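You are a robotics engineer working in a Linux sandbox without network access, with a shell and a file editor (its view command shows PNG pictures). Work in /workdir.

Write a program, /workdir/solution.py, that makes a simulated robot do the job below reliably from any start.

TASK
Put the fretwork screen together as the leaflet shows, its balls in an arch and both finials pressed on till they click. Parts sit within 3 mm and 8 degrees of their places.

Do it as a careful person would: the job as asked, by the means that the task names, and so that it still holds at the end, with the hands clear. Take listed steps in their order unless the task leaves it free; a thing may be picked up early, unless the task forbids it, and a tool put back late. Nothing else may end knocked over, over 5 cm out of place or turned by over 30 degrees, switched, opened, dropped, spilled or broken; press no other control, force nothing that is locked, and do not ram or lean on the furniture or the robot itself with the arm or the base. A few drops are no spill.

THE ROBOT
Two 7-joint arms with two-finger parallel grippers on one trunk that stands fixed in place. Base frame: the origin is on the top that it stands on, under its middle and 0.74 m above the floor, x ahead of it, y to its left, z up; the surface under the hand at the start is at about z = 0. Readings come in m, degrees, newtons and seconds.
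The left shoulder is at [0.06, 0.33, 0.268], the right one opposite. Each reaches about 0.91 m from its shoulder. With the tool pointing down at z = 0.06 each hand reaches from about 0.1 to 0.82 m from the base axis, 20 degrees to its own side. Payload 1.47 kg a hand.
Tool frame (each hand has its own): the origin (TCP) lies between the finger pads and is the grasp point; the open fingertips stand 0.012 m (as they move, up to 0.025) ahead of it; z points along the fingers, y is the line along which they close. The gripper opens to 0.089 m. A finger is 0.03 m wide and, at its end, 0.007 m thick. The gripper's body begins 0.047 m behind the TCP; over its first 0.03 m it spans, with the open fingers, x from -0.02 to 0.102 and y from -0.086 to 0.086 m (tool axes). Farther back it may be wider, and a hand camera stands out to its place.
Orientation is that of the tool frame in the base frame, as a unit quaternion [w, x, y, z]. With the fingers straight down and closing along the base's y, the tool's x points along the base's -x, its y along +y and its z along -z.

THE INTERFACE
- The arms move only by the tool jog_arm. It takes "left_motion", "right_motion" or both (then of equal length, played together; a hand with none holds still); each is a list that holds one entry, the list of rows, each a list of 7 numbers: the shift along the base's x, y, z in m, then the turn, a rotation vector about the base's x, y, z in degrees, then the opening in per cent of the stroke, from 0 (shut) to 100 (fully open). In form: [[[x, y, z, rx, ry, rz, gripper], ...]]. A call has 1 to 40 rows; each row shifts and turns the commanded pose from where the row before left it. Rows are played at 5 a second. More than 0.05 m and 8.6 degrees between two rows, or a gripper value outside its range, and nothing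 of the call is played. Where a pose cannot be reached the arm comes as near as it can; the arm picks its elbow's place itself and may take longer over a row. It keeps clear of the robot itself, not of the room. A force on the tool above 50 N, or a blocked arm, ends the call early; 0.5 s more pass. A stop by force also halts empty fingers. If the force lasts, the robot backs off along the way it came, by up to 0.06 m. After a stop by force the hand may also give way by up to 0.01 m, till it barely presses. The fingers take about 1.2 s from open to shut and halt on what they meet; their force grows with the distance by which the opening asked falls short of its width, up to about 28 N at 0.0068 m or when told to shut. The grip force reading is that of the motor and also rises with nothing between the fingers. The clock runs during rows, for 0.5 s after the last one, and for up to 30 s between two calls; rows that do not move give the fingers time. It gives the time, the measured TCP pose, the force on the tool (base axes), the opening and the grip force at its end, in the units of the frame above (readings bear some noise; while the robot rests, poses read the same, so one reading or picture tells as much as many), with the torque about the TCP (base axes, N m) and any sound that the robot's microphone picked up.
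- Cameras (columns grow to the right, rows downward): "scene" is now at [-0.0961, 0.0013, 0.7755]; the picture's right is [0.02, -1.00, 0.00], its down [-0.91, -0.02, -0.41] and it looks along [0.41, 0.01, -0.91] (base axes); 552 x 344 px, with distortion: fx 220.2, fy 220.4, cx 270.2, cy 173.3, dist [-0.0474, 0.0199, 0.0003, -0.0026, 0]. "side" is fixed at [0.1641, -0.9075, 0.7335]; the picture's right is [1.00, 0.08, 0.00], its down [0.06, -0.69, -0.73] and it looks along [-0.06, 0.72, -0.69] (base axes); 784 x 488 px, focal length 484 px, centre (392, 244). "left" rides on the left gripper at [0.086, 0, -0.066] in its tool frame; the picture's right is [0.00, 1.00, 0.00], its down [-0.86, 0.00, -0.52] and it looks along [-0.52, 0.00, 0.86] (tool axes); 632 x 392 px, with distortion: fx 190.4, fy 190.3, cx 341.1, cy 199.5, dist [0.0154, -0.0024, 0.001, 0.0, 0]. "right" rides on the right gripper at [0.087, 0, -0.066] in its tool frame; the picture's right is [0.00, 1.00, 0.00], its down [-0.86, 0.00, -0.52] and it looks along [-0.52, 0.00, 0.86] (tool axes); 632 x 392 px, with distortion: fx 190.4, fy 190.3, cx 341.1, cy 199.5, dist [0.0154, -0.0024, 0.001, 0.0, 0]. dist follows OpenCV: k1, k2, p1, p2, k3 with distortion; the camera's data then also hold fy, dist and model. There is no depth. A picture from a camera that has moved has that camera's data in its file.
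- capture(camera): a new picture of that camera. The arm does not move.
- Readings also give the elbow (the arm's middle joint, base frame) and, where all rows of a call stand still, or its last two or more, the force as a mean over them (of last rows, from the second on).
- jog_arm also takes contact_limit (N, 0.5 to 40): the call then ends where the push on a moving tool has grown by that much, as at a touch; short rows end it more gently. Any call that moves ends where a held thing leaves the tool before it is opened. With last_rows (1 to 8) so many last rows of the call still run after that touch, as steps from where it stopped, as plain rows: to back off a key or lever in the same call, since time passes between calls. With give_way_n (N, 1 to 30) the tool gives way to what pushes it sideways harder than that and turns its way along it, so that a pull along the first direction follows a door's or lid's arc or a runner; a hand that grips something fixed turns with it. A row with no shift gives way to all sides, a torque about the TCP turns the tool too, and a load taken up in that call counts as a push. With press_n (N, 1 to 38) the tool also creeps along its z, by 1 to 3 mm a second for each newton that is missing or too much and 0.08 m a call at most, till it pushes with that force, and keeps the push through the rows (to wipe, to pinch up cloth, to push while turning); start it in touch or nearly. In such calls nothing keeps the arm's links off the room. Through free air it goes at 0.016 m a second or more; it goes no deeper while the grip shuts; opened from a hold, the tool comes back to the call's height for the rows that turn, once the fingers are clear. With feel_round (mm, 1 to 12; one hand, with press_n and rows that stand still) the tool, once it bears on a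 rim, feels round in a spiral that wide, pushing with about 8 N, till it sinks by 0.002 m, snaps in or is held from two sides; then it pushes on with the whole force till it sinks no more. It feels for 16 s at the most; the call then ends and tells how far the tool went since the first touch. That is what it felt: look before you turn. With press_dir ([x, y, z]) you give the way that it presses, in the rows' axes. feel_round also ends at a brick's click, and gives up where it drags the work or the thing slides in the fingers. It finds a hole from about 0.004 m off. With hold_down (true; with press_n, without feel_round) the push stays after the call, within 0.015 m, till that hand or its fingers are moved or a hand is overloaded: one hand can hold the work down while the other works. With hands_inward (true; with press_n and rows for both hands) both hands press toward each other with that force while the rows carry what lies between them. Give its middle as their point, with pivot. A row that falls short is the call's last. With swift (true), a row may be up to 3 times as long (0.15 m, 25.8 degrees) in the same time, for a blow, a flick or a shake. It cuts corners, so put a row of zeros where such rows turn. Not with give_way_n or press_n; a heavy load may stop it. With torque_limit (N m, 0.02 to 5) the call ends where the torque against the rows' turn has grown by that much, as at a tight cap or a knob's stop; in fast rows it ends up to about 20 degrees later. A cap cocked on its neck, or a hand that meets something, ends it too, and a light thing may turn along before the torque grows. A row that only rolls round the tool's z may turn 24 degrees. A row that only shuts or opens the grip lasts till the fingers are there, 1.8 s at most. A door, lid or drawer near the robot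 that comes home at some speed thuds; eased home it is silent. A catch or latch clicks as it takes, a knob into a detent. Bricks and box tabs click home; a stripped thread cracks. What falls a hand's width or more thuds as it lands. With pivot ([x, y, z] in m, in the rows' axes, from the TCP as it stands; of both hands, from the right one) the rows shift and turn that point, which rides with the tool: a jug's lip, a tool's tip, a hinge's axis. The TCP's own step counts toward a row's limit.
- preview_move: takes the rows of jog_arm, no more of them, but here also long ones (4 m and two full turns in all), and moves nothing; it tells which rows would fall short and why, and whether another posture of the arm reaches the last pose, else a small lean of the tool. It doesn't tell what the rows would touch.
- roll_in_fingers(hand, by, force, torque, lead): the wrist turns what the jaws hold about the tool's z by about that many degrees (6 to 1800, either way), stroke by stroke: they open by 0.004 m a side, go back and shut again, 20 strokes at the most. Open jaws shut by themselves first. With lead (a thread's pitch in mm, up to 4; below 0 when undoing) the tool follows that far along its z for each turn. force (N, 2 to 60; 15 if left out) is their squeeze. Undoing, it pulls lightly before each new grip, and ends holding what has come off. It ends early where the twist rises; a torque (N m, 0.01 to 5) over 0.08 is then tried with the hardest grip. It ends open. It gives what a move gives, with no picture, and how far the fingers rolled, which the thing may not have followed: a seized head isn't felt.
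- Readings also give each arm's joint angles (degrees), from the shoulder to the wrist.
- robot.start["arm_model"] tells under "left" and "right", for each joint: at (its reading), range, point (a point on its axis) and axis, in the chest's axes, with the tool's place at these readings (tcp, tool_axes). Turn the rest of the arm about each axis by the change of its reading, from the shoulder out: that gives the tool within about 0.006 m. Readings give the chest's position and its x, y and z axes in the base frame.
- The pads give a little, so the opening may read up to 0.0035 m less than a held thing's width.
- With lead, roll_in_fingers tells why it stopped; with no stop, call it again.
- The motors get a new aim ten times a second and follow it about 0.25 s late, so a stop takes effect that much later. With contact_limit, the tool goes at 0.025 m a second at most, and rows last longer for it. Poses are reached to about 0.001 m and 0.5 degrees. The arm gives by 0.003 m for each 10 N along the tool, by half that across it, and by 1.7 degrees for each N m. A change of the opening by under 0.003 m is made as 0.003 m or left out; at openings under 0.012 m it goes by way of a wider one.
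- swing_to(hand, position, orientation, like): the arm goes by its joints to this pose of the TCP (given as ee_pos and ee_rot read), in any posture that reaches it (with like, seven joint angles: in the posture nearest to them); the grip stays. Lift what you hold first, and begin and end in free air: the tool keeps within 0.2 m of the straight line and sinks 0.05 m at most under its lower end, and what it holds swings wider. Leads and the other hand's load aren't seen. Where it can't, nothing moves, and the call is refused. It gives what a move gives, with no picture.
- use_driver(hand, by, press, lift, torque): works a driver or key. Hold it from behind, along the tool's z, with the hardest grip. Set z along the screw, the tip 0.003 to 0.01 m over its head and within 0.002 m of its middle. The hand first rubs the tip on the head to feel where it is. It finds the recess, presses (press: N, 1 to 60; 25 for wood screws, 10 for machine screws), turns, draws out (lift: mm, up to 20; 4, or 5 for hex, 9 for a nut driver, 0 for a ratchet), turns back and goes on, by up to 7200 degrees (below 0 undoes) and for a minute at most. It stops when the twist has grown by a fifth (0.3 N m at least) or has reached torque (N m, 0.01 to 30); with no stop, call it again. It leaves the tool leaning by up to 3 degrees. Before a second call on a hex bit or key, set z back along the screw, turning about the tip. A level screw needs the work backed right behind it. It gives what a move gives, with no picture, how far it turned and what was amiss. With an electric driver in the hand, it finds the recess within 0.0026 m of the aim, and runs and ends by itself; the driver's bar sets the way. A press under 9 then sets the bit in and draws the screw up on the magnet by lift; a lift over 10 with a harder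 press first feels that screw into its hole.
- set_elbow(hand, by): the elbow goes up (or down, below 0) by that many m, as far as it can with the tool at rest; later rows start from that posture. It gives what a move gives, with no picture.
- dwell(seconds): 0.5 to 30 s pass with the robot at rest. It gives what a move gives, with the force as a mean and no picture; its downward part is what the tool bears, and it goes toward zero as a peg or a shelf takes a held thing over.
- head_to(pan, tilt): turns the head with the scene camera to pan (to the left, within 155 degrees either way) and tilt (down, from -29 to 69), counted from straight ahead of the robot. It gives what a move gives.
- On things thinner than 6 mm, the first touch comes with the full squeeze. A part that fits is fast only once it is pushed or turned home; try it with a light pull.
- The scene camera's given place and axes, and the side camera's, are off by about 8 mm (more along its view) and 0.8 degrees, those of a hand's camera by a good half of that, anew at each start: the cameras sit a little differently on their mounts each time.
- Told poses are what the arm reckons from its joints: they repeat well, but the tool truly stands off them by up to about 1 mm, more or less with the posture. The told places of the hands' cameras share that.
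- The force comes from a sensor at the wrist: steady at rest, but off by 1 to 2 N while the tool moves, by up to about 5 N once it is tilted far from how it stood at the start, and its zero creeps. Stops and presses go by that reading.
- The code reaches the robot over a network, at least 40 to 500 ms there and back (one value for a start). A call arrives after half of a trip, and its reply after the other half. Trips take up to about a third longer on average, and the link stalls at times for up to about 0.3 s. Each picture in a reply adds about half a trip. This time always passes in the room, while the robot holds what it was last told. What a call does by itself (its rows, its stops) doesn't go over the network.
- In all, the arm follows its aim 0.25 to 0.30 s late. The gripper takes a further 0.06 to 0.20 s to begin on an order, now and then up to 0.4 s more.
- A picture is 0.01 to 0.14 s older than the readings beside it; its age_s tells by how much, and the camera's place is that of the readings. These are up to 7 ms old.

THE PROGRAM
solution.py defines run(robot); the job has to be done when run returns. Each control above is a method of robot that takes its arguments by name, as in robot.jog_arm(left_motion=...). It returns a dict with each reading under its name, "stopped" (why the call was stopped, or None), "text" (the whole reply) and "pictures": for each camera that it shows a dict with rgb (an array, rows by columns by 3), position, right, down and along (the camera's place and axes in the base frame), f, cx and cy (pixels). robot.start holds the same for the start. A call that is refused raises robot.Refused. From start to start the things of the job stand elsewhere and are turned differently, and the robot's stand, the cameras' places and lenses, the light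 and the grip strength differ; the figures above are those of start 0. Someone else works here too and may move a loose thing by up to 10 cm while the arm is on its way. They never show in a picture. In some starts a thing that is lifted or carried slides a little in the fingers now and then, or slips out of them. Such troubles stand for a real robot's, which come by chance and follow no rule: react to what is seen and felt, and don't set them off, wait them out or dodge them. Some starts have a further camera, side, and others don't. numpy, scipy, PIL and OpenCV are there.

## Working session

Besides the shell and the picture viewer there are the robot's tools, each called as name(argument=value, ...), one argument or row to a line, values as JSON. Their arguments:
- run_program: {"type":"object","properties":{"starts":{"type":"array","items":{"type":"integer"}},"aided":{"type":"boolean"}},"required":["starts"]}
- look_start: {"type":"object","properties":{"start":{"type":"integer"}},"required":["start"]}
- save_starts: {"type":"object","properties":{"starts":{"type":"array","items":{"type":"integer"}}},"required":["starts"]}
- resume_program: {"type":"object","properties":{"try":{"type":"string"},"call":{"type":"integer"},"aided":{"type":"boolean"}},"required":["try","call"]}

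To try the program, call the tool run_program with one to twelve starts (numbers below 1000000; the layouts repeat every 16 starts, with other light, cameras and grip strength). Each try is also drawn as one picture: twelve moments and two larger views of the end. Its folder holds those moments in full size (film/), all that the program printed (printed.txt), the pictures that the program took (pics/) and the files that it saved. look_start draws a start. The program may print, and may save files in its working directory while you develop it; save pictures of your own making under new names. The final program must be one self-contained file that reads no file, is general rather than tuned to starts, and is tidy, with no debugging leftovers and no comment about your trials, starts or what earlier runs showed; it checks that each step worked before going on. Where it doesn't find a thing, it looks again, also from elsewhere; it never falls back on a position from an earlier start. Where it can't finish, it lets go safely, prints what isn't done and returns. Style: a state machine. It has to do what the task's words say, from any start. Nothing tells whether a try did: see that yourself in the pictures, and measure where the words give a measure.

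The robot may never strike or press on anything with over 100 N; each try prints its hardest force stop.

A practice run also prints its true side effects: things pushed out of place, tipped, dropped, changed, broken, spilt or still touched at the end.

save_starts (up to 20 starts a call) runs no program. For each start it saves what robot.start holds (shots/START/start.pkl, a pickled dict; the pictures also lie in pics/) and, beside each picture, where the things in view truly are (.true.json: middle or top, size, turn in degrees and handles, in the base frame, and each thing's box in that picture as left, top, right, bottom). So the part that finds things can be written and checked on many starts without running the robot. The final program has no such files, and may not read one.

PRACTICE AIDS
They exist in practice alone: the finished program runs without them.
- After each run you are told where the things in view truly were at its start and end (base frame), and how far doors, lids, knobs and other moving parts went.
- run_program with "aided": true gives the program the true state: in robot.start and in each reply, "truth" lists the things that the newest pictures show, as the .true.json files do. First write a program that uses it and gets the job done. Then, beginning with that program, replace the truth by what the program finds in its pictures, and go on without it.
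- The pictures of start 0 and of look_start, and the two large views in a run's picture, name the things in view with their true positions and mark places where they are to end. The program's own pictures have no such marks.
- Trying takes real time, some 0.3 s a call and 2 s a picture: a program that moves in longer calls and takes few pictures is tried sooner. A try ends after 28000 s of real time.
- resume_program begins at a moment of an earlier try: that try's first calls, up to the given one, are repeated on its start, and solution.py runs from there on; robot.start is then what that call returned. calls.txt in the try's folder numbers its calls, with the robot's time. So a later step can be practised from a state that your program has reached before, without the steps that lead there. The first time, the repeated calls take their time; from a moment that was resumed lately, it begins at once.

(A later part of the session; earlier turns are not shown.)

```bash
cd /workdir && cat src/00_head.py src/20_shapes.py
```

```text
"""Assemble the fretwork screen: spindles, posts, balls, top rail, finials.

Everything is found in pictures by fitting the parts' known shapes.  Moves are planned against a
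model of the arms and of what has been seen.  The job is a state machine (class Job): each part is
found, taken, measured in the fingers, set in under force control and checked by eye.
Units are metres, degrees and newtons; poses are 4 x 4 matrices in the base frame.
"""
import collections
import copy
import functools
import itertools

import cv2
import numpy as np
from scipy.optimize import linear_sum_assignment
from scipy.sparse.csgraph import dijkstra
from scipy.spatial.transform import Rotation

X, Y, Z = np.eye(3)


class Setback(Exception):
    """A step did not work; the state machine decides what to do next."""


# ----------------------------------------------------------------------------- geometry

def unit(v):
    v = np.asarray(v, float)
    return v / np.maximum(np.linalg.norm(v, axis=-1, keepdims=True), 1e-12)


def turn(vector):
    """Rotation matrix of a rotation vector in degrees."""
    return Rotation.from_rotvec(np.radians(vector)).as_matrix()


def turn_between(a, b):
    """Rotation vector in degrees that takes the axes of pose a to those of pose b."""
    return np.degrees(Rotation.from_matrix(b[..., :3, :3] @ np.swapaxes(a[..., :3, :3], -1, -2)).as_rotvec())


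def pose(position=(0, 0, 0), rotation=np.eye(3)):
    T = np.eye(4)
    T[:3, :3], T[:3, 3] = rotation, position
    return T


def flat_pose(x, y, z, yaw):
    return pose((x, y, z), turn(Z * yaw))


def axis_pose(position, axis, across=X):
    """A pose whose z is axis and whose x is as near to across as can be."""
    z = unit(axis)
    y = np.cross(z, across)
    y = unit(y if np.linalg.norm(y) > 1e-3 else np.cross(z, Y))
    return pose(position, np.column_stack([np.cross(y, z), y, z]))


def inverse(T):
    return pose(-T[:3, :3].T @ T[:3, 3], T[:3, :3].T)


def apply(T, points):
    return np.asarray(points, float) @ T[:3, :3].T + T[:3, 3]


def shifted(T, shift):
    return pose(T[:3, 3] + shift, T[:3, :3])


def between(a, b, share):
    return pose(a[:3, 3] + share * (b[:3, 3] - a[:3, 3]), turn(share * turn_between(a, b)) @ a[:3, :3])


def distance(a, b):
    return float(np.linalg.norm(a[:3, 3] - b[:3, 3]))


def angle(a, b):
    return float(np.degrees(np.arccos(np.clip(unit(a) @ unit(b), -1, 1))))


def yaw_of(T):
    return float(np.degrees(np.arctan2(T[1, 0], T[0, 0])))


def heading(yaw):
    yaw = np.radians(yaw)
    return np.stack([np.cos(yaw), np.sin(yaw), 0 * yaw], -1)


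def tool_axes(yaw, lean=0.0):
    """Fingers down, the camera behind them as seen along yaw; lean tips them away from the camera."""
    return turn(Z * yaw) @ turn(-Y * lean) @ np.diag([-1.0, 1.0, -1.0])


def steps_between(a, b, shift, twist):
    return max(1, int(np.ceil(max(distance(a, b) / shift, np.linalg.norm(turn_between(a, b)) / twist) - 1e-6)))


def line_through(poses, shift=0.015, twist=6.0):
    """Closely spaced poses along the straight lines through the given ones."""
    line = [poses[0]]
    for a, b in zip(poses, poses[1:]):
        n = steps_between(a, b, shift, twist)
        line += [between(a, b, (i + 1) / n) for i in range(n)]
    return np.array(line)


def beads(points, radius, spacing=None):
    """Spheres (x, y, z, r) strung along a line through the points."""
    points = np.array(points, float)
    centres = [points[0]]
        n = int(np.ceil(np.linalg.norm(b - a) / (spacing or 0.9 * radius)))
        centres += [a + (b - a) * (i + 1) / n for i in range(n)]
    return np.column_stack([centres, np.full(len(centres), radius)])


def moved_spheres(T, spheres):
    return np.column_stack([apply(T, spheres[:, :3]), spheres[:, 3]])


class Solid:
    """An obstacle: a box of the given size about a pose, grown by a radius."""

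    def __init__(self, T, size=(0, 0, 0), radius=0.0):
        self.T, self.half, self.radius = T, np.asarray(size, float) / 2, radius
        span = np.abs(T[:3, :3]) @ self.half + radius
        self.low, self.high = T[:3, 3] - span, T[:3, 3] + span

    def distances(self, points):
        d = np.abs((points - self.T[:3, 3]) @ self.T[:3, :3]) - self.half
        return np.linalg.norm(np.maximum(d, 0), axis=-1) + np.minimum(d.max(-1), 0) - self.radius


def slab(low, high):
    low, high = np.array(low, float), np.array(high, float)
    return Solid(pose((low + high) / 2), high - low)


def rod(a, b, radius):
    a, b = np.array(a, float), np.array(b, float)
    return Solid(axis_pose((a + b) / 2, b - a), (0, 0, np.linalg.norm(b - a)), radius)


FAR = 0.04      # clearances beyond this are all the same


def clearance(centres, radii, solids):
    """Least gap between each set of spheres (sets, spheres, 3) and the solids."""
    gaps = np.full(centres.shape[:2], FAR)
    low, high = centres.min(0) - radii[:, None] - FAR, centres.max(0) + radii[:, None] + FAR
    for solid in solids:
        near = np.flatnonzero(np.all((low < solid.high) & (high > solid.low), 1))
        if len(near):
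            gaps[:, near] = np.minimum(gaps[:, near], solid.distances(centres[:, near]) - radii[near])
    return gaps.min(1)


def sphere_gap(a, radii_a, b, radii_b):
    """Least gap between sets of spheres a and b, set by set."""
    squares = (a * a).sum(-1)[..., :, None] + (b * b).sum(-1)[..., None, :] - 2 * a @ np.swapaxes(b, -1, -2)
    return (np.sqrt(np.maximum(squares, 0)) - radii_a[:, None] - radii_b).min((-1, -2))


# ----------------------------------------------------------------------------- what things look like

SMOOTH, SHARP, HOLE = range(3)


def ring(count):
    return heading(np.arange(count) * 360 / count)


def edge_rows(points, first, second, kind):
    """Edge samples: a point, the normals of the two faces that meet there, the kind of edge."""
    points, first, second = np.broadcast_arrays(points, first, second)
    return np.concatenate([points, first, second, np.full(points.shape[:-1] + (1,), kind)], -1).reshape(-1, 10)


class Turned:
    """A round piece; its profile is a list of (radius, height) in mm, from the foot up."""

    def __init__(self, profile, spacing=0.003):
        self.profile = np.array(profile, float) / 1000
        corners = np.vstack([[0, self.profile[0, 1]], self.profile, [0, self.profile[-1, 1]]])
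        normals = unit(np.diff(corners, axis=0)) @ [[0, -1], [1, 0]]
        spokes, before, after = (heading(np.arange(36) * 10.0 + offset) for offset in (0, -5, 5))
        rows = []
        for a, b, (out, up) in zip(corners[1:], corners[2:-1], normals[1:]):
            n = max(1, round(np.linalg.norm(b - a) / spacing))
            rows += [edge_rows(r * spokes + z * Z, out * before + up * Z, out * after + up * Z, SMOOTH)
                     for r, z in a + np.outer((np.arange(n) + 0.5) / n, b - a) if out > 0.05]
        for (r, z), a, b in zip(self.profile, normals, normals[1:]):
            if a[0] * b[1] - a[1] * b[0] > 0.01:
                spokes = ring(round(9 * r / spacing))
                rows.append(edge_rows(r * spokes + z * Z, a[0] * spokes + a[1] * Z, b[0] * spokes + b[1] * Z,
                                      SHARP if a @ b < 0.6 else SMOOTH))
        self.edges = np.vstack(rows)

    def depth(self, points):
        r, z = self.profile.T
        side = np.interp(points[..., 2], z + 1e-9 * np.arange(len(z)), r) - np.hypot(points[..., 0], points[..., 1])
        return np.minimum(side, np.minimum(points[..., 2] - z[0], z[-1] - points[..., 2]))


class Squared:
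    """A box on the shape's axis, in mm; the edges round its foot may be left out."""

    def __init__(self, length, width, low, high, spacing=0.004, foot=True):
        self.half, self.centre = np.array([length, width, high - low]) / 2000, Z * (low + high) / 2000
        rows = []
        for (a, b, along), s, t in itertools.product(((X, Y, Z), (X, Z, Y), (Y, Z, X)), (-1, 1), (-1, 1)):
            if foot or t * b[2] >= 0:
                n = max(2, round(2 * self.half @ along / spacing))
                places = s * a + t * b + np.outer((2 * np.arange(n) + 1) / n - 1, along)
                rows.append(edge_rows(self.centre + places * self.half, s * a, t * b, SHARP))
        self.edges = np.vstack(rows)

    def depth(self, points):
        return (self.half - np.abs(points - self.centre)).min(-1)


def round_hole(x, height, radius, face=1):
    """The rim, in mm, of a hole in an upper (1) or lower (-1) face."""
    spokes = ring(20)
    return edge_rows(([x, 0, height] + radius * spokes) / 1000, face * Z, -spokes, HOLE)


def square_hole(x, height, width):
    return np.vstack([edge_rows(([x, 0, height] + width * (out / 2 + np.outer(np.linspace(-0.38, 0.38, 6), np.cross(Z, out)))) / 1000,
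                                Z, -out, HOLE) for out in ring(4)])


class Shape:
    """A thing's edges and bulk in its own frame, whose origin is the middle of its foot."""

    def __init__(self, colour, pieces, holes=(), boxes=None):
        self.colour, self.pieces = colour, pieces
        edges = np.vstack([piece.edges for piece in pieces])
        buried = self.depth(edges[:, :3] + 0.0007 * unit(edges[:, 3:6] + edges[:, 6:9])) > 1e-4
        self.edges = np.vstack([edges[~buried], *holes])
        self.low, self.high = edges[:, :3].min(0), edges[:, :3].max(0)
        self.middle = (self.low + self.high) / 2
        self.boxes = boxes or [(pose(self.middle), self.high - self.low, 0)]

    def depth(self, points):
        return np.max([piece.depth(points) for piece in self.pieces], 0)

    def centred(self, middle, axis, across=X):
        """The pose with this middle and axis."""
        return axis_pose(middle - unit(axis) * self.middle[2], axis, across)

    def solids(self, T, margin=0.0):
        return [Solid(T @ place, size, radius + margin) for place, size, radius in self.boxes]

    def spheres(self):
        """Spheres that cover the thing, for carrying it clear of others."""
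        spheres = []
        for place, size, radius in self.boxes:
            cell = max(min(size), radius)
            counts = np.maximum(np.ceil(np.array(size) / cell - 0.01), 1) + (np.array(size) > 0) * (radius > 0)
            spans = np.array(size) / 2 - (0 if radius else cell / 2)
            spheres += [(*apply(place, centre), radius or 0.75 * cell)
                        for centre in itertools.product(*(np.linspace(-s, s, int(n)) for s, n in zip(spans, counts)))]
        return np.array(spheres)

    def outline(self, eye):
        """Edge points seen from eye, their outward normals across the line of sight, their kinds.

        Of the kinds, SMOOTH now stands for the silhouette and SHARP for creases within it."""
        points, first, second, kinds = self.edges[:, :3], self.edges[:, 3:6], self.edges[:, 6:9], self.edges[:, 9]
        sight = unit(eye - points)
        a, b = (first * sight).sum(1), (second * sight).sum(1)
        crease = (kinds == SHARP) & (a > 0.15) & (b > 0.15)
        seen = np.flatnonzero(np.where(kinds == HOLE, a > 0.25, crease | (a * b < 0)))
        steps = np.array([0.002, 0.004, 0.007, 0.011, 0.016, 0.024, 0.036, 0.055, 0.08])
        behind = self.depth(points[seen] + steps[:, None, None] * sight[seen]).max(0) > 3e-4
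        seen = seen[~behind | (kinds[seen] == HOLE)]
        first, second, kinds = first[seen], second[seen], kinds[seen]
        normals = unit(np.cross(np.cross(first, second), sight[seen]))
        outward = np.where(kinds[:, None] == HOLE, -second, first + second)
        normals *= np.where((normals * outward).sum(1) < 0, -1, 1)[:, None]
        return points[seen], normals, np.where(kinds == HOLE, HOLE, np.where(crease[seen], SHARP, SMOOTH))


def stick(low, high, radius):
    """A round obstacle on a shape's axis, in mm."""
    return pose(Z * (low + high) / 2000), (0, 0, (high - low) / 1000), radius / 1000


def spindle_shape(shoulder):
    """shoulder: the height of the collar that carries the ball."""
    belly = 24 + 0.3 * (shoulder - 32)
    return Shape('red', [Turned([(4.8, 0), (6, 1.2), (6, 19), (10, 19), (10, 24), (8, 24), (9, belly), (7.6, shoulder - 8),
                                 (10, shoulder - 4.5), (10, shoulder), (6, shoulder), (6, 149), (3, 157)])],
                 boxes=[stick(26, shoulder - 6, 10.5), stick(5, 152, 6)])


TENON = 0.019
SPINDLE_HOLES = (-100, -50, 0, 50, 100)
POST_HOLES = (-155, 155)
SHOULDERS = {'low spindle': 45, 'middle spindle': 71, 'high spindle': 96}
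PEGS = [(x, 35, 12) for x in (-90, -30, 30, 90)] + [(x, -35, 12) for x in (-75, 0, 75)]
LEAFLET_SLOPE = 62
SHAPES = {
    **{name: spindle_shape(shoulder) for name, shoulder in SHOULDERS.items()},
    'post': Shape('red', [Squared(16, 16, 0, 19), Squared(28, 28, 19, 144), Turned([(6, 144), (6, 168), (3, 176)])],
                  boxes=[(pose(0.0815 * Z), (0.028, 0.028, 0.125), 0), stick(8, 12, 9), stick(144, 171, 6)]),
    'ball': Shape('pale', [Turned([(np.sqrt(17.5 ** 2 - z ** 2), 16 + z) for z in 17.5 * np.sin(np.linspace(-1.154, 1.154, 13))])],
                  [round_hole(0, 32, 7), round_hole(0, 0, 7, -1)], [stick(16, 16, 17.5)]),
    'finial': Shape('pale', [Turned([(12.2, 0), (13, 15), (12.4, 17), (12.5, 23), (11.1, 29), (8.1, 35), (2.5, 40)])],
                    [round_hole(0, 0, 6.5, -1)], [stick(10, 27, 13.5)]),
    'bottom rail': Shape('red', [Squared(360, 36, 0, 26, 0.008, foot=False)],
                         [round_hole(x, 24.5, 6.4) for x in SPINDLE_HOLES] + [square_hole(x, 25, 16.7) for x in POST_HOLES]),
    'top rail': Shape('red', [Squared(360, 36, 0, 18, 0.008)], [round_hole(x, 16, 6.5) for x in SPINDLE_HOLES + POST_HOLES]),
    'jig': Shape('pale', [Squared(270, 78, 0, 12, 0.02)],
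                 boxes=[(pose(0.006 * Z), size, 0) for size in ((0.27, 0.078, 0.012), (0.4, 0.036, 0.012))]),
    'peg': Shape('pale', [Turned([(4, 0), (4, 10)], 0.002)], boxes=[stick(0, 7, 4)]),
    'block': Shape('pale', [Squared(240, 150, 0, 26, 0.01)]),
    'board': Shape('pale', [Squared(260, 140, 0, 12, 0.01)]),
    'leaflet': Shape('plain', [Squared(420, 297, -1, 0, 0.02, foot=False)], boxes=[(pose(-0.06 * Z), (0.42, 0.3, 0.12), 0)]),
}
```

```bash
cd /workdir && cat src/30_vision.py src/40_find.py
```

```text
# ----------------------------------------------------------------------------- pictures

def ramp(values, low, high):
    return np.clip((values - low) / (high - low), 0, 1)


def camera_pose(picture):
    axes = np.column_stack([picture['right'], picture['down'], picture['along']])
    return pose(picture['position'], Rotation.from_matrix(axes).as_matrix())


def twist_pose(twist):
    return pose(twist[:3], Rotation.from_rotvec(twist[3:]).as_matrix())


def hues(rgb):
    """Two colour ratios that do not change with brightness: red to green, green to blue."""
    return -np.diff(np.log(cv2.GaussianBlur(rgb.astype(np.float32), (0, 0), 0.8) + 6), axis=-1)


def sample(image, pixels):
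    """Image values at pixel positions, zero outside."""
    flat = pixels.reshape(-1, 2).astype(np.float32)
    padded = np.resize(flat, (len(flat) // 512 + 1, 512, 2))
    values = cv2.remap(image, padded, None, cv2.INTER_LINEAR).reshape((-1,) + image.shape[2:])
    return values[:len(flat)].reshape(pixels.shape[:-1] + image.shape[2:])


class View:
    """A picture with its camera, its colours judged against the table's, and what the robot hides in it."""

    def __init__(self, picture, T, wobble):
        self.rgb, self.T, self.wobble = np.asarray(picture['rgb']), T, np.array(wobble)
        self.focal = np.array([picture['f'], picture.get('fy', picture['f'])])
        self.centre = np.array([picture['cx'], picture['cy']])
        self.lens = picture.get('dist', [0] * 5)
        self.robot = np.full(self.rgb.shape[:2], 9.0, np.float32)
        self.colours, self.masks, self.flows = None, {}, {}

    @property
    def eye(self):
        return self.T[:3, 3]

    def rigid(self, frame=np.eye(4)):
        """The same picture with its camera taken as exact, and given in another frame."""
        view = copy.copy(self)
        view.T, view.wobble = inverse(frame) @ self.T, np.full(2, 1e-3)
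        return view

    def pixels(self, seen):
        """Pixel positions of points given in the camera's frame."""
        x, y = np.moveaxis(seen[..., :2] / np.maximum(seen[..., 2:], 1e-3), -1, 0)
        r2, (k1, k2, p1, p2, k3) = np.minimum(x * x + y * y, 6), self.lens
        gain = 1 + r2 * (k1 + r2 * (k2 + r2 * k3))
        return np.stack([x * gain + 2 * p1 * x * y + p2 * (r2 + 2 * x * x),
                         y * gain + 2 * p2 * x * y + p1 * (r2 + 2 * y * y)], -1) * self.focal + self.centre

    def project(self, points):
        """Pixel positions of points, and whether they are in the picture and not behind the robot."""
        seen = apply(inverse(self.T), points)
        pixels = self.pixels(seen)
        return pixels, self.shows(seen, pixels)

    def shows(self, seen, pixels):
        inside = np.all((pixels > 2) & (pixels < np.array(self.robot.shape[::-1]) - 3), -1) & (seen[..., 2] > 0.02)
        column, row = np.moveaxis(np.rint(pixels * inside[..., None]).astype(int), -1, 0)
        return inside & (self.robot[row, column] > np.linalg.norm(seen, axis=-1) - 0.002)

    def hide(self, spheres):
        """Note what lies behind the spheres."""
        centres = apply(inverse(self.T), spheres[:, :3])
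        ranges = np.linalg.norm(centres, axis=1)
        for i in np.argsort(-ranges):
            if centres[i, 2] > spheres[i, 3] * 1.1 + 0.1 * ranges[i]:
                radius = spheres[i, 3] / np.sqrt(1 - (spheres[i, 3] / ranges[i]) ** 2)
                rim = self.pixels(apply(axis_pose(centres[i], centres[i]), radius * ring(12)))
                cv2.fillConvexPoly(self.robot, np.rint(np.clip(rim, -3000, 3000)).astype(np.int32), float(ranges[i]))
        self.robot = cv2.erode(self.robot, np.ones((3, 3), np.uint8))

    def table_colour(self):
        """The commonest light colour on the table before the robot, and on how many pixels that rests."""
        pixels, shown = self.project(np.stack(np.meshgrid(np.arange(0, 0.5, 0.008), np.arange(-0.5, 0.5, 0.008), [0]), -1))
        rgb = sample(cv2.GaussianBlur(self.rgb.astype(np.float32), (0, 0), 1.5), pixels[shown])
        rgb = rgb[rgb.max(1, initial=0) < 235]
        if len(rgb) < 100:
            return np.zeros(2), 0
        ratios = -np.diff(np.log(rgb[rgb.mean(1) > 0.6 * np.percentile(rgb.mean(1), 80)] + 6))
        white = np.percentile(ratios, 30, axis=0)
        for _ in range(4):
            alike = np.linalg.norm((ratios - white) / [0.04, 0.08], axis=1) < 1
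            white = np.median(ratios[alike], 0) if alike.any() else white
        return white, int(alike.sum())

    def balance(self, white):
        """Sort the picture's colours, given the table's."""
        redder, yellower = np.moveaxis(hues(self.rgb) - white.astype(np.float32), -1, 0)
        wall = ramp(yellower - 2 * redder, 0.14, 0.24) * ramp(yellower, 0.2, 0.3)
        red = ramp(redder, 0.22, 0.34)
        glaring = ramp(cv2.blur(self.rgb.max(-1).astype(np.float32), (3, 3)), 215, 240) * ramp(yellower, 0.02, 0.09)
        tinted, rest = np.maximum(ramp(redder + 0.3 * yellower, 0.08, 0.15), glaring), (1 - red) * (1 - wall)
        self.masks = {'red': red, 'wall': wall, 'pale': tinted * rest, 'plain': (1 - tinted) * rest}
        rgb = self.rgb * np.exp([-white[0], 0, white[1]]) / np.percentile(self.rgb[..., 1], 80)
        self.colours = cv2.GaussianBlur((rgb @ np.array([[0.33, 1.4, 0], [0.34, -1.4, 1.0], [0.33, 0, -1.0]])).astype(np.float32), (0, 0), 0.6)

    def flow(self, blur):
        """The direction of the edges round each pixel as a doubled angle, of length 1 at clear edges."""
        if blur not in self.flows:
            dx, dy = (cv2.Sobel(self.colours, cv2.CV_32F, *order, scale=0.125) for order in ((1, 0), (0, 1)))
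            xx, xy, yy = ((a * b).sum(-1) for a, b in ((dx, dx), (dx, dy), (dy, dy)))
            flow = np.dstack([xx - yy, 2 * xy]) / (cv2.GaussianBlur(xx + yy, (0, 0), 1.0) + 0.025 ** 2)[..., None]
            self.flows[blur] = cv2.GaussianBlur(np.clip(flow, -1.2, 1.2), (0, 0), blur)
        return self.flows[blur]

    def edges(self, shape, T, solids=()):
        """The visible edge points of a shape at a pose in the camera's frame, with their pixels and normals."""
        eye = inverse(T)[:3, 3]
        points, normals, kinds = shape.outline(eye)
        seen, planes = apply(T, points), normals @ T[:3, :3].T
        pixels = self.pixels(seen)
        keep = self.shows(seen, pixels)
        if len(solids):
            keep &= ~hidden(self.eye, apply(self.T, seen), solids)
        return seen[keep], pixels[keep], unit(planes[keep, :2]), kinds[keep]

    def match(self, colour, pixels, normals, kinds, reach):
        """How far along its normal the picture has each edge, in pixels, and how clear it is there."""
        offsets = np.arange(-np.ceil(reach.max()) - 2, np.ceil(reach.max()) + 2.1, 0.5)
        places = pixels[:, None] + offsets[:, None] * normals[:, None]
        colours, own = sample(self.colours, places), sample(self.masks[colour], places)
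        change = colours[:, 5:-3] - colours[:, 3:-5]
        within, beyond, offsets = own[:, :-8], own[:, 8:], offsets[4:-4]
        gate = np.select([kinds[:, None] == HOLE, kinds[:, None] == SHARP],
                         [np.where(change[..., 0] > 0, 1.0, 0.15), 0.1 + 0.6 * within * beyond],
                         (0.15 + 0.85 * within) * (1 - 0.4 * beyond))
        strength = np.linalg.norm(change, axis=-1)
        peaks = (strength[:, 1:-1] >= strength[:, :-2]) & (strength[:, 1:-1] > strength[:, 2:])
        merit = peaks * (np.sqrt(strength) * gate * np.exp(-0.7 * (offsets / reach[:, None]) ** 2)
                         * (np.abs(offsets) <= reach[:, None]))[:, 1:-1]
        rows, best = np.arange(len(pixels)), merit.argmax(1) + 1
        before, peak, after = (strength[rows, best + i] for i in (-1, 0, 1))
        shift = np.clip(0.25 * (before - after) / np.minimum(before - 2 * peak + after, -1e-6), -0.5, 0.5)
        return offsets[best] + shift, (merit.max(1) > 0) * ramp(peak, 0.015, 0.06) * np.minimum(1.6 * gate[rows, best], 1)


def hidden(eye, points, solids):
    """Which points one of the solids hides from the eye."""
    blocked = np.zeros(len(points), bool)
    if len(points):
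        low, high = np.minimum(points.min(0), eye), np.maximum(points.max(0), eye)
        ends = points + 0.003 * unit(eye - points)
        for solid in solids:
            if np.all(low < solid.high) and np.all(high > solid.low):
                start, half = (eye - solid.T[:3, 3]) @ solid.T[:3, :3], solid.half + 0.9 * solid.radius
                way = (ends - eye) @ solid.T[:3, :3] + 1e-12
                a, b = (-half - start) / way, (half - start) / way
                blocked |= np.maximum(np.minimum(a, b).max(1), 0) < np.minimum(np.maximum(a, b).min(1), 1)
    return blocked


class Fit:
    """The pose at which a shape's edges best meet those in some views.

    spread: how far the pose may be off, three shifts in mm and three turns in degrees about the pivot.
    mount: the same for a camera mount that all the views share.  Each view may also wobble on its own."""

    def __init__(self, shape, T, views, spread, reach=0.004, solids=(), pivot=None, mount=(1e-3,) * 6):
        self.shape, self.views, self.solids, self.first = shape, views, solids, T
        self.pivot = apply(T, shape.middle) if pivot is None else pivot
        scale = np.repeat([1e-3, np.pi / 180], 3)
        spreads = np.concatenate([spread * scale, mount * scale] + [np.repeat(v.wobble, 3) * scale for v in views])
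        self.state = np.zeros(len(spreads))
        for share in (1, 1, 0.6, 0.4, 0.25, 0.1, 0.1):
            self.solve(reach * share, spreads)
        self.mount = twist_pose(self.state[6:12])
        self.judge()

    @property
    def T(self):
        return shifted(twist_pose(self.state[:6]) @ shifted(self.first, -self.pivot), self.pivot)

    def camera(self, i):
        return self.views[i].T @ twist_pose(self.state[6:12] + self.state[12 + 6 * i:18 + 6 * i])

    def edges(self, i):
        return self.views[i].edges(self.shape, inverse(self.camera(i)) @ self.T, self.solids)

    def solve(self, reach, spreads):
        matches = []
        for i, view in enumerate(self.views):
            seen, pixels, normals, kinds = self.edges(i)
            if len(seen) > 3:
                gain = view.focal[0] / seen[:, 2]
                span = np.clip(reach * gain, 2, 16)
                offsets, trust = view.match(self.shape.colour, pixels, normals, kinds, span)
                pull = gain[:, None] * np.column_stack([normals, -(normals * seen[:, :2]).sum(1) / seen[:, 2]])
                camera, J = self.camera(i), np.zeros((len(seen), len(spreads)))
                J[:, :3] = pull @ camera[:3, :3].T
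                J[:, 3:6] = np.cross(apply(camera, seen) - self.pivot - self.state[:3], J[:, :3])
                J[:, 6:12] = J[:, 12 + 6 * i:18 + 6 * i] = -np.hstack([pull, np.cross(seen, pull)])
                matches.append((J * spreads, offsets, trust, span))
        if matches:
            J, offsets, trust, span = (np.concatenate(column) for column in zip(*matches))
            step = np.zeros(len(spreads))
            for width in (1.0, 0.5, 0.3, 0.25):
                weights = trust / (1 + ((offsets - J @ step) / (width * span)) ** 2) ** 2
                step = np.linalg.solve(J.T * weights @ J + np.eye(len(step)), J.T * weights @ offsets - self.state / spreads)
            self.state += step * spreads

    def judge(self):
        """seen: how many edge points show; quality: their share that the pictures bear out."""
        self.seen, borne = 0, 0.0
        for i, view in enumerate(self.views):
            _, pixels, normals, kinds = self.edges(i)
            pixels, normals, kinds = (a[kinds != SHARP] for a in (pixels, normals, kinds))
            if len(pixels) > 3:
                offsets, trust = view.match(self.shape.colour, pixels, normals, kinds, np.full(len(pixels), 2.0))
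                aligned = ramp((sample(view.flow(0.6), pixels + offsets[:, None] * normals) * doubled(normals)).sum(1), 0.1, 0.5)
                self.seen += len(pixels)
                borne += (trust * aligned * ramp(np.abs(offsets), 1.5, 0.7)).sum()
        self.quality = borne / max(self.seen, 20)


def doubled(normals):
    x, y = np.moveaxis(normals, -1, 0)
    return np.stack([x * x - y * y, 2 * x * y], -1)


# ----------------------------------------------------------------------------- finding things

def lattice(*ranges):
    """Points on a grid; each range is (first, last, step) or one number."""
    return np.stack(np.meshgrid(*(np.arange(*r) if np.ndim(r) else [r] for r in ranges), indexing='ij'), -1)


def colour_votes(views, colour, points, solids=()):
    """How many views show the colour at each point, and how many show the point at all."""
    votes, counts = np.zeros((2,) + points.shape[:-1])
    for view in views:
        pixels, shown = view.project(points)
        if len(solids):
            shown &= ~hidden(view.eye, points.reshape(-1, 3), solids).reshape(shown.shape)
        votes += shown * sample(view.masks[colour], pixels)
        counts += shown
    return votes, counts


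def colour_map(views, colour, points, solids=()):
    """1 where the views agree on the colour, -1 where they agree on another, 0 where none sees."""
    votes, counts = colour_votes(views, colour, points, solids)
    return ((2 * votes - counts) / np.maximum(counts, 1)).astype(np.float32)


def table_edges(views):
    """The far, left and right edge, each as a pose whose x points off the table, and whether it is a wall."""
    best = (-np.inf, None)
    for tilt in range(-5, 6):
        total, edges = 0, []
        for yaw, width in ((0, 0.45), (90, 0.25), (-90, 0.25)):
            frame = flat_pose(0.25, 0, 0, yaw + tilt)
            points = apply(frame, lattice((0.1, 1.0, 0.004), (-width, width, 0.015), 0)[:, :, 0])
            (wall, counts), (floor, _) = (colour_votes(views, colour, points) for colour in ('wall', 'pale'))
            table = np.cumsum(((counts - 3 * wall - 2 * floor) / np.maximum(counts, 1)).mean(1) - 0.01)
            i = int(table.argmax())
            total += 2 * table[i] - table[max(i - 8, 0)] - table[min(i + 8, len(table) - 1)]
            edges.append(frame @ pose(X * (0.102 + 0.004 * i)))
        best = max(best, (total, edges), key=lambda item: item[0])
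    beyond = lattice((0.03, 0.15, 0.01), (-0.4, 0.4, 0.015), 0)
    return [(edge, colour_votes(views, 'pale', apply(edge, beyond))[0].sum()
             <= 0.25 * colour_votes(views, 'wall', apply(edge, beyond))[0].sum()) for edge in best[1]]


def plank_poses(views, colour, half, count, solids=(), near=(0.3, 0), radius=0.9):
    """Likely places of a flat box of a colour, the best first; half: half its length and width, its height."""
    step, reach = 0.005, np.linalg.norm(half[:2]) + 0.02
    span = radius + reach
    points = lattice((max(near[0] - span, -0.15), min(near[0] + span, 0.7), step),
                     (max(near[1] - span, -0.9), min(near[1] + span, 0.9), step), half[2])[:, :, 0]
    seen = colour_map(views, colour, points, solids)
    patch = lattice((-reach, reach, step), (-reach, reach, step), 0)[:, :, 0]
    yaws, scores = np.arange(0, 180, 3), []
    for yaw in yaws:
        beyond = (np.abs(patch @ turn(Z * yaw)) - half)[..., :2].max(-1)
        inside, round_it = beyond < 0, (beyond > 0.003) & (beyond < 0.016)
        scores.append(cv2.filter2D(seen, -1, (inside / inside.sum() - 0.6 * round_it / round_it.sum()).astype(np.float32),
                                   borderType=cv2.BORDER_CONSTANT))
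    best, turns, poses = np.max(scores, 0), np.argmax(scores, 0), []
    best[np.linalg.norm(points[..., :2] - near[:2], axis=-1) > radius] = -2
    for _ in range(count):
        cell = np.unravel_index(best.argmax(), best.shape)
        T = flat_pose(*points[cell][:2], 0, yaws[turns[cell]])
        poses.append((float(best[cell]), T))
        best[np.all(np.abs(apply(inverse(T), points))[..., :2] < np.add(half[:2], 0.015), -1)] = -2
    return poses


def leaflet_pose(views, near=(0.46, 0), span=(0.16, 0.6), step=0.008):
    """The leaflet leans back on the far half of the table: a plain page against the wall."""
    page, best = SHAPES['leaflet'], (-np.inf, None)
    up = lattice((-1, 1.01, 0.2), 1, 0).reshape(-1, 3)
    sides = lattice((-1, 1.1, 2), (-0.9, 0.95, 0.2), 0).reshape(-1, 3)
    rim, out = np.vstack([up, sides, -up]) * page.high, np.vstack([up * Y, sides * X, -up * Y])
    places = lattice(*((at - by, at + by, step) for at, by in zip(near, span)),
                     page.high[1] * np.sin(np.radians(LEAFLET_SLOPE))).reshape(-1, 1, 3)
    for yaw in np.arange(-15, 16, 375 * step):
        R, scores = turn(Z * (yaw - 90)) @ turn(X * LEAFLET_SLOPE), 0
        for view in views:
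            (inner, shown), (outer, _) = (view.project(places + (rim + s * step * out) @ R.T) for s in (-1, 1))
            contrast = sample(view.masks['plain'], inner) - sample(view.masks['plain'], outer)
            edge = (sample(view.flow(1.2), (inner + outer) / 2) * doubled(unit(outer - inner))).sum(-1)
            scores = scores + (shown * (contrast + edge)).mean(1)
        best = max(best, (scores.max(), pose(places[scores.argmax(), 0], R)), key=lambda item: item[0])
    return best[1]


def witnesses(views, point, solids=(), count=4):
    """The nearest views that show a point and what is round it."""
    around = point + 0.015 * np.vstack([ring(6), Z])
    clear = [view for view in views if view.project(around)[1].all() and hidden(view.eye, around, solids).sum() < 3]
    return sorted(clear, key=lambda view: np.linalg.norm(view.eye - point) / view.focal[0])[:count]


def sightings(views, shape, axes, places, solids=()):
    """How clearly the views show a shape's outline with its middle at each place and along each axis."""
    scores = np.zeros((len(places), len(axes)))
    tiles = np.floor(places[:, :2] / 0.04) @ [1, 1000]
    for tile in np.unique(tiles):
        members = tiles == tile
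        middle = places[members].mean(0)
        chosen = witnesses(views, middle, solids)
        for view in chosen:
            shifts = (view.project(places[members])[0] - view.project(middle)[0])[:, None]
            flow = view.flow(1.0 if np.linalg.norm(view.eye - middle) > 0.22 else 2.0)
            for i, axis in enumerate(axes):
                _, pixels, normals, kinds = view.edges(shape, inverse(view.T) @ shape.centred(middle, axis))
                pixels, normals = pixels[kinds == SMOOTH][::2], normals[kinds == SMOOTH][::2]
                if len(pixels) > 5:
                    edge = (sample(flow, pixels + shifts) * doubled(normals)).sum(-1)
                    inside = sample(view.masks[shape.colour], pixels - 2.5 * normals + shifts)
                    scores[members, i] += (edge * (0.3 + 0.7 * inside)).mean(1) / (len(chosen) + 0.3)
    return scores


def peaks(places, scores, apart, least, count):
    """Indices of the best scores whose places lie apart."""
    scores, found = scores.copy(), []
    while len(found) < count and len(scores) and scores.max() > least:
        found.append(int(scores.argmax()))
        scores[np.linalg.norm((places - places[found[-1]])[:, :2], axis=1) < apart] = -np.inf
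    return found


def hole_axis(views, centre):
    """The direction of a ball's bore, and how plainly its dark mouth shows."""
    axes = np.vstack([np.cos(np.radians(tilt)) * Z + np.sin(np.radians(tilt)) * ring(max(1, int(45 * np.sin(np.radians(tilt)))))
                      for tilt in range(0, 91, 7)])
    frames = np.array([axis_pose(centre, axis)[:3, :3] for axis in axes])
    darkness, weight = np.zeros((2, len(axes)))
    for view, end in itertools.product(views, (1, -1)):
        light = np.log(np.maximum(view.colours[..., 0], 0.02))
        mouth, rim = (sample(light, view.project(centre + (radius * ring(10) + end * height * Z) @ np.swapaxes(frames, 1, 2))[0])
                      for radius, height in ((0.004, 0.016), (0.0105, 0.014)))
        facing = ramp((unit(view.eye - centre - 0.016 * end * axes) * end * axes).sum(1), 0.25, 0.7)
        darkness += facing * np.clip(np.percentile(rim, 30, axis=1) - mouth.mean(1), -0.2, 0.6)
        weight += facing
    plainness = darkness / (weight + 0.5)
    return axes[plainness.argmax()], float(plainness.max())


def upright_places(views, places, count, solids=()):
    """At which of the places something red stands upright."""
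    for heights in ((0.09,), (0.04, 0.07, 0.1, 0.125, 0.15)):
        votes, counts = colour_votes(views, 'red', places[:, None] + np.outer(heights, Z), solids)
        scores = votes.sum(1) / (counts.sum(1) + 0.5 * len(heights))
        places, scores = places[scores > 0.3], scores[scores > 0.3]
    tops = [(np.linalg.norm(places - places[i], axis=1) < 0.025) & (scores > 0.85 * scores[i]) for i in peaks(places, scores, 0.04, 0.55, count)]
    return np.array([places[top].mean(0) for top in tops])
```

```bash
cd /workdir && for s in 0 3 5 8; do echo "#### $s"; grep -nE "Setback|SLID|RIM|aside|Not done|together|left out" runs/019_start$s/out.txt | cut -c1-200; done
```

```text
#### 0
35:== put_aside None clock 155.8 cpu 39 call 75
36:   aside ball [ 0.112 -0.024  0.001] -> [ 0.41  -0.04   0.001]
67:   RIM
73:   RIM
79:   RIM
85:   RIM
91:   RIM
97:   RIM
103:   RIM
104:Setback: the low spindle does not go into its place
112:   RIM
118:   RIM
124:   RIM
130:   RIM
136:   RIM
179:Setback: the left hand cannot get there
188:Setback: the left hand cannot get there
197:Setback: the left hand cannot get there
199:== put_aside ('middle spindle', 0.05) clock 559.3 cpu 69 call 310
200:   aside middle spindle [0.191 0.497 0.006] -> [0.191 0.497 0.006]
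221:Setback: the left hand cannot get there
242:Setback: the left hand cannot get there
251:Setback: the left hand cannot get there
260:Setback: the left hand cannot get there
262:== put_aside ('post', -0.155) clock 684.3 cpu 77 call 394
263:   aside post [0.288 0.342 0.007] -> [0.288 0.342 0.007]
266:Setback: the left hand cannot get there
268:== put_aside None clock 689.4 cpu 77 call 398
269:   aside post [0.288 0.342 0.007] -> [0.288 0.342 0.007]
272:Setback: the left hand cannot get there
274:== put_aside None clock 694.4 cpu 77 call 402
275:   aside post [0.288 0.342 0.007] -> [0.288 0.342 0.007]
278:Setback: the left hand cannot get there
280:== put_aside None clock 699.4 cpu 77 call 406
281:   aside post [0.288 0.342 0.007] -> [0.288 0.342 0.007]
284:Setback: the left hand cannot get there
286:== put_aside None clock 704.5 cpu 77 call 410
287:   aside post [0.288 0.342 0.007] -> [0.288 0.342 0.007]
292:   RIM
312:   RIM
338:   hold ball q0.43 SLID q0.54 n43 gap 0.0344 moved [ 2.4  1.3 -0.9] turned [ 0.3  0.  -0.4]
343:   RIM
345:   hold ball q0.36 SLID q0.65 n37 gap 0.0344 moved [-2.7  0.  -2.4] turned [ 0.2 -8.4 -0.4]
348:Setback: the right hand cannot get there
351:Setback: the right hand cannot get there
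354:Setback: the right hand cannot get there
356:== put_aside ('ball', 0.0) clock 900.8 cpu 85 call 513
357:   aside ball [ 0.374 -0.563  0.012] -> [ 0.344 -0.524  0.012]
359:   hold ball q0.60 SLID q0.70 n45 gap 0.0344 moved [-0.4  0.4  0.4] turned [-0.4 10.4  0.3]
404:Setback: the right hand cannot get there
407:Setback: the right hand cannot get there
416:Setback: the right hand cannot get there
418:== put_aside ('ball', -0.05) clock 1061.2 cpu 104 call 593
419:   aside ball [ 0.127 -0.22   0.001] -> [ 0.41  -0.04   0.001]
426:Setback: the right hand cannot get there
428:== put_aside None clock 1070.5 cpu 105 call 602
429:   aside ball [ 0.127 -0.22   0.001] -> [ 0.41  -0.04   0.001]
436:Setback: the right hand cannot get there
438:== put_aside None clock 1078.3 cpu 107 call 610
439:   aside ball [ 0.127 -0.22   0.001] -> [ 0.41  -0.04   0.001]
446:Setback: the right hand cannot get there
448:== put_aside None clock 1086.0 cpu 109 call 618
449:   aside ball [ 0.127 -0.22   0.001] -> [ 0.41  -0.04   0.001]
456:Setback: the right hand cannot get there
458:== put_aside None clock 1093.8 cpu 111 call 626
459:   aside ball [ 0.127 -0.22   0.001] -> [ 0.41  -0.04   0.001]
466:Setback: the right hand cannot get there
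468:== put_aside None clock 1101.8 cpu 113 call 634
469:   aside ball [ 0.127 -0.22   0.001] -> [ 0.41  -0.04   0.001]
476:Setback: the right hand cannot get there
478:== put_aside None clock 1109.7 cpu 114 call 642
479:   aside ball [ 0.127 -0.22   0.001] -> [ 0.41  -0.04   0.001]
486:Setback: the right hand cannot get there
488:== put_aside None clock 1120.0 cpu 116 call 651
489:   aside ball [ 0.127 -0.22   0.001] -> [ 0.41  -0.04   0.001]
496:Setback: the right hand cannot get there
498:== put_aside None clock 1127.7 cpu 118 call 659
499:   aside ball [ 0.127 -0.22   0.001] -> [ 0.41  -0.04   0.001]
506:Setback: the right hand cannot get there
508:== put_aside None clock 1135.5 cpu 120 call 667
509:   aside ball [ 0.127 -0.22   0.001] -> [ 0.41  -0.04   0.001]
516:Setback: the right hand cannot get there
519:Not done: ball set in, ball set in, ball set in, top rail set in, finial set in, finial set in.
#### 3
52:Setback: the left hand cannot get there
61:Setback: the left hand cannot get there
70:Setback: the left hand cannot get there
72:== put_aside ('low spindle', -0.1) clock 186.7 cpu 47 call 116
73:   aside low spindle [0.184 0.254 0.006] -> [0.184 0.254 0.006]
77:Setback: the left hand did not get through: it fell short
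79:== put_aside None clock 196.9 cpu 47 call 125
80:   aside low spindle [0.184 0.254 0.006] -> [0.184 0.254 0.006]
83:Setback: the left hand did not get through: it fell short
85:== put_aside None clock 203.6 cpu 48 call 131
86:   aside low spindle [0.184 0.254 0.006] -> [0.184 0.254 0.006]
89:Setback: the left hand did not get through: it fell short
91:== put_aside None clock 210.3 cpu 48 call 137
92:   aside low spindle [0.184 0.254 0.006] -> [0.184 0.254 0.006]
117:Setback: the left hand cannot get there
126:Setback: the left hand cannot get there
135:Setback: the left hand cannot get there
137:== put_aside ('low spindle', -0.1) clock 272.9 cpu 53 call 192
138:   aside low spindle [0.183 0.253 0.006] -> [0.183 0.253 0.006]
162:Setback: the left hand cannot get there
171:Setback: the left hand cannot get there
180:Setback: the left hand cannot get there
183:Not done: low spindle set in, middle spindle set in, middle spindle set in, low spindle set in, post set in, post set in, ball set in, ball set in, ball set in, ball set in, ball set in, top rail 
#### 5
46:Setback: the left hand did not get through: stopped in row 14 (left hand): the held thing left the tool; the commanded pose is now the measured one
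56:Setback: the low spindle is no longer where it was
93:Setback: the low spindle is no longer where it was
129:Setback: there is no room to grip the middle spindle
165:Setback: there is no room to grip the low spindle
202:Setback: there is no room to grip the middle spindle
239:Setback: there is no room to grip the low spindle
246:Setback: there is no room to grip the low spindle
256:Setback: the low spindle is no longer where it was
265:Setback: there is no room to grip the low spindle
272:Setback: there is no room to grip the low spindle
282:Setback: the low spindle is no longer where it was
291:Setback: there is no room to grip the low spindle
298:Setback: there is no room to grip the low spindle
308:Setback: the low spindle is no longer where it was
317:Setback: there is no room to grip the low spindle
324:Setback: there is no room to grip the low spindle
334:Setback: the low spindle is no longer where it was
343:Setback: there is no room to grip the low spindle
345:Not done: low spindle set in, post set in, post set in, ball set in, ball set in, ball set in, ball set in, ball set in, top rail set in, finial set in, finial set in.
#### 8
31:== put_aside None clock 150.8 cpu 37 call 76
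32:   aside finial [ 0.077 -0.132  0.011] -> [ 0.311 -0.105  0.011]
112:Setback: the left hand did not get through: stopped in row 20 (left hand): the held thing left the tool; the commanded pose is now the measured one
133:Setback: there is no room to grip the post
142:Setback: there is no room to grip the post
149:Setback: there is no room to grip the post
156:Setback: there is no room to grip the post
163:Setback: there is no room to grip the post
170:Setback: there is no room to grip the post
193:Setback: the post is no longer where it was
202:Setback: there is no room to grip the post
209:Setback: there is no room to grip the post
216:Setback: there is no room to grip the post
255:   hold ball q0.35 SLID q0.51 n44 gap 0.0343 moved [-1.   1.  -2.2] turned [ 0.5  6.2 -0.1]
270:Setback: the ball is not in its seat
314:   hold ball q0.32 SLID q0.54 n52 gap 0.0347 moved [1.6 0.8 0.4] turned [ 0.5 -4.1 -0.3]
330:   hold ball q0.36 SLID q0.55 n71 gap 0.0343 moved [ 2.4  0.7 -3.1] turned [ 0.2 -2.1  0.2]
337:Setback: there is no room to grip the ball
343:Setback: there is no room to grip the ball
350:Setback: there is no room to grip the ball
356:Setback: there is no room to grip the ball
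362:Setback: there is no room to grip the ball
369:Setback: there is no room to grip the ball
376:Setback: there is no room to grip the ball
382:Setback: there is no room to grip the ball
388:Setback: there is no room to grip the ball
395:Setback: there is no room to grip the ball
401:Setback: there is no room to grip the ball
408:Setback: there is no room to grip the ball
414:Setback: there is no room to grip the ball
416:Not done: ball set in, top rail set in, finial set in, finial set in.
```

```bash
cd /workdir && sed -n 1,66p runs/019_start0/out.txt | cut -c1-220
```

```text
== orient None clock 0.0 cpu 0 call 0
== survey None clock 13.9 cpu 2 call 8
   calibrated right q0.93 [ 0.1892 -0.0002  0.    ] 90.18
   calibrated left q0.95 [ 0.1909 -0.0004  0.    ] 90.34
   upright low spindle [0.2058 0.3769] [np.float64(0.74), np.float64(0.67), np.float64(0.57), np.float64(0.07)] 89
   upright post [0.2874 0.3427] [np.float64(0.12), np.float64(0.12), np.float64(0.13), np.float64(0.58)] 7
   upright low spindle [0.2766 0.4169] [np.float64(0.69), np.float64(0.64), np.float64(0.55), np.float64(0.07)] 3
   upright middle spindle [0.1976 0.4366] [np.float64(0.59), np.float64(0.73), np.float64(0.62), np.float64(0.07)] 88
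   upright high spindle [0.2146 0.3174] [np.float64(0.53), np.float64(0.56), np.float64(0.72), np.float64(0.07)] 0
   upright post [0.2665 0.4913] [np.float64(0.07), np.float64(0.08), np.float64(0.08), np.float64(0.53)] 9
   upright middle spindle [0.189  0.4963] [np.float64(0.6), np.float64(0.77), np.float64(0.64), np.float64(0.07)] 88
   block 0.85 q0.64 [0.239 0.412]
   block -2.00 q0.04 [0.063 0.238]
   top rail 1.35 q0.94 [ 0.328 -0.014]
   top rail 0.58 q0.91 [ 0.19 -0.  ]
   board 1.24 q0.81 [ 0.231 -0.36 ]
   board 0.47 q0.07 [ 0.314 -0.762]
   small ball [ 0.1106 -0.0246  0.0162] 2 0.94
   small ball [ 0.3608 -0.5572  0.0177] 66 0.79
   small ball [ 0.1295 -0.2193  0.0164] 2 0.79
   small finial [ 0.3225 -0.3117  0.0128] 94 0.77
   small ball [ 0.1327 -0.5277  0.0172] 3 0.77
   small ball [ 0.2195 -0.4189  0.0282] 2 0.71
   small finial [ 0.2428 -0.5324  0.0134] 93 0.7
   small finial [0.1859 0.5129 0.0381] 94 0.44
   small finial [0.1943 0.2956 0.0386] 97 0.33
   small finial [0.3139 0.3301 0.0448] 7 0.32
   small finial [0.1848 0.5131 0.0464] 9 0.31
   small finial [0.1953 0.303  0.0463] 7 0.3
== choose None clock 101.8 cpu 34 call 63
== fetch None clock 136.6 cpu 38 call 65
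   take ball right style (30, 1) cost 113 opening 0.057 yaw 16 q [ 39.   2.  23. 141.  24.  59.  30.]
   sight ball q0.86 n80 moved [0.8 0.8 0.4] turned [-0.7  0.2  0.4]
   sight ball q0.82 n128 moved [0.4 0.1 0.1] turned [ 0.7 -1.6  1.2]
== put_aside None clock 155.8 cpu 39 call 75
   aside ball [ 0.112 -0.024  0.001] -> [ 0.41  -0.04   0.001]
   set ball cost 0 drop 0.000 tool z [ 0.01 -0.5  -0.87] x [-0.02  0.86 -0.5 ] q [ 36.  31.  15. 107. -28.  70. -25.]
   hold ball q0.81  q0.81 n40 gap 0.0348 moved [0.8 1.5 0.3] turned [-0.5 -1.6  0.5]
   lowered: short -0.0005 lateral [-0.1  0.5] force [-1.5 -0.8  4.2]
== choose None clock 172.3 cpu 40 call 84
== search None clock 172.3 cpu 40 call 84
   review top rail [ 0.328 -0.014  0.009] q0.77
   small ball [ 0.4078 -0.0417  0.0166] 0 0.96
== choose None clock 190.2 cpu 41 call 94
== fetch ('high spindle', 0.0) clock 200.7 cpu 47 call 96
   take high spindle left style (0, 0) cost 49 opening 0.034 yaw 60 q [ 55. -40. -29. 151. 160. -66. -79.]
   sight high spindle q0.70 n135 moved [-0.5 -0.5 -0.1] turned [-0.  -0.1  1. ]
   sight high spindle q0.69 n272 moved [ 0.  -0.4 -0.2] turned [ 0.1 -0.1  0.4]
== place ('high spindle', 0.0) clock 222.5 cpu 48 call 107
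   set high spindle cost 0 drop -0.000 tool z [-0. -0. -1.] x [ 0.96  0.26 -0.  ] q [  6.  19.  75. 110. 160. -66. -75.]
   hold high spindle q0.59  q0.59 n126 gap 0.0120 moved [-1.   1.  -0.8] turned [ 0.2 -0.5  0. ]
   rail q0.93 n207 moved [ 0.2 -0.   0.1] turned [-0.05 -0.01  0.09]
   lowered: short -0.0003 lateral [-0.8 -1. ] force [-0.3  0.   3. ]
== check ('high spindle', 0.0) clock 241.3 cpu 48 call 117
   check high spindle q0.70 n138 off [ 0.1 -0.  -1.4]
== choose ('high spindle', 0.0) clock 241.3 cpu 49 call 118
== fetch ('low spindle', -0.1) clock 241.3 cpu 50 call 118
   take low spindle left style (0, 0) cost 48 opening 0.034 yaw 60 q [  34.  -39.  -30.  151.  160.  -66. -101.]
   sight low spindle q0.77 n139 moved [ 0.3 -0.4 -0.1] turned [-0.2 -0.3  2.3]
   sight low spindle q0.75 n280 moved [-0.2 -0.5 -0.1] turned [ 0.2 -0.1 -1.2]
== place ('low spindle', -0.1) clock 261.4 cpu 50 call 129
   set low spindle cost 0 drop 0.000 tool z [ 0. -0. -1.] x [ 0.97 -0.25  0.  ] q [  46.   31.   41.   84.  159.  -73. -105.]
   hold low spindle q0.56  q0.56 n134 gap 0.0120 moved [-0.5  0.8 -0.4] turned [ 0.1 -1.  -0. ]
   rail q0.95 n179 moved [-0.1 -0.   0.1] turned [ 0.02 -0.01  0.03]
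   stopped: stopped in row 9 (left hand): the force on the tool changed by as much as was asked; the commanded pose now lies on the row's line, as far along as the tool got [ 0.1922 -0.1     0.1601] [ 0.1 -0.2  0.4]
   lowered: short 0.0180 lateral [ 0.3 -0.3] force [ 0.1 -0.2  0.4]
```

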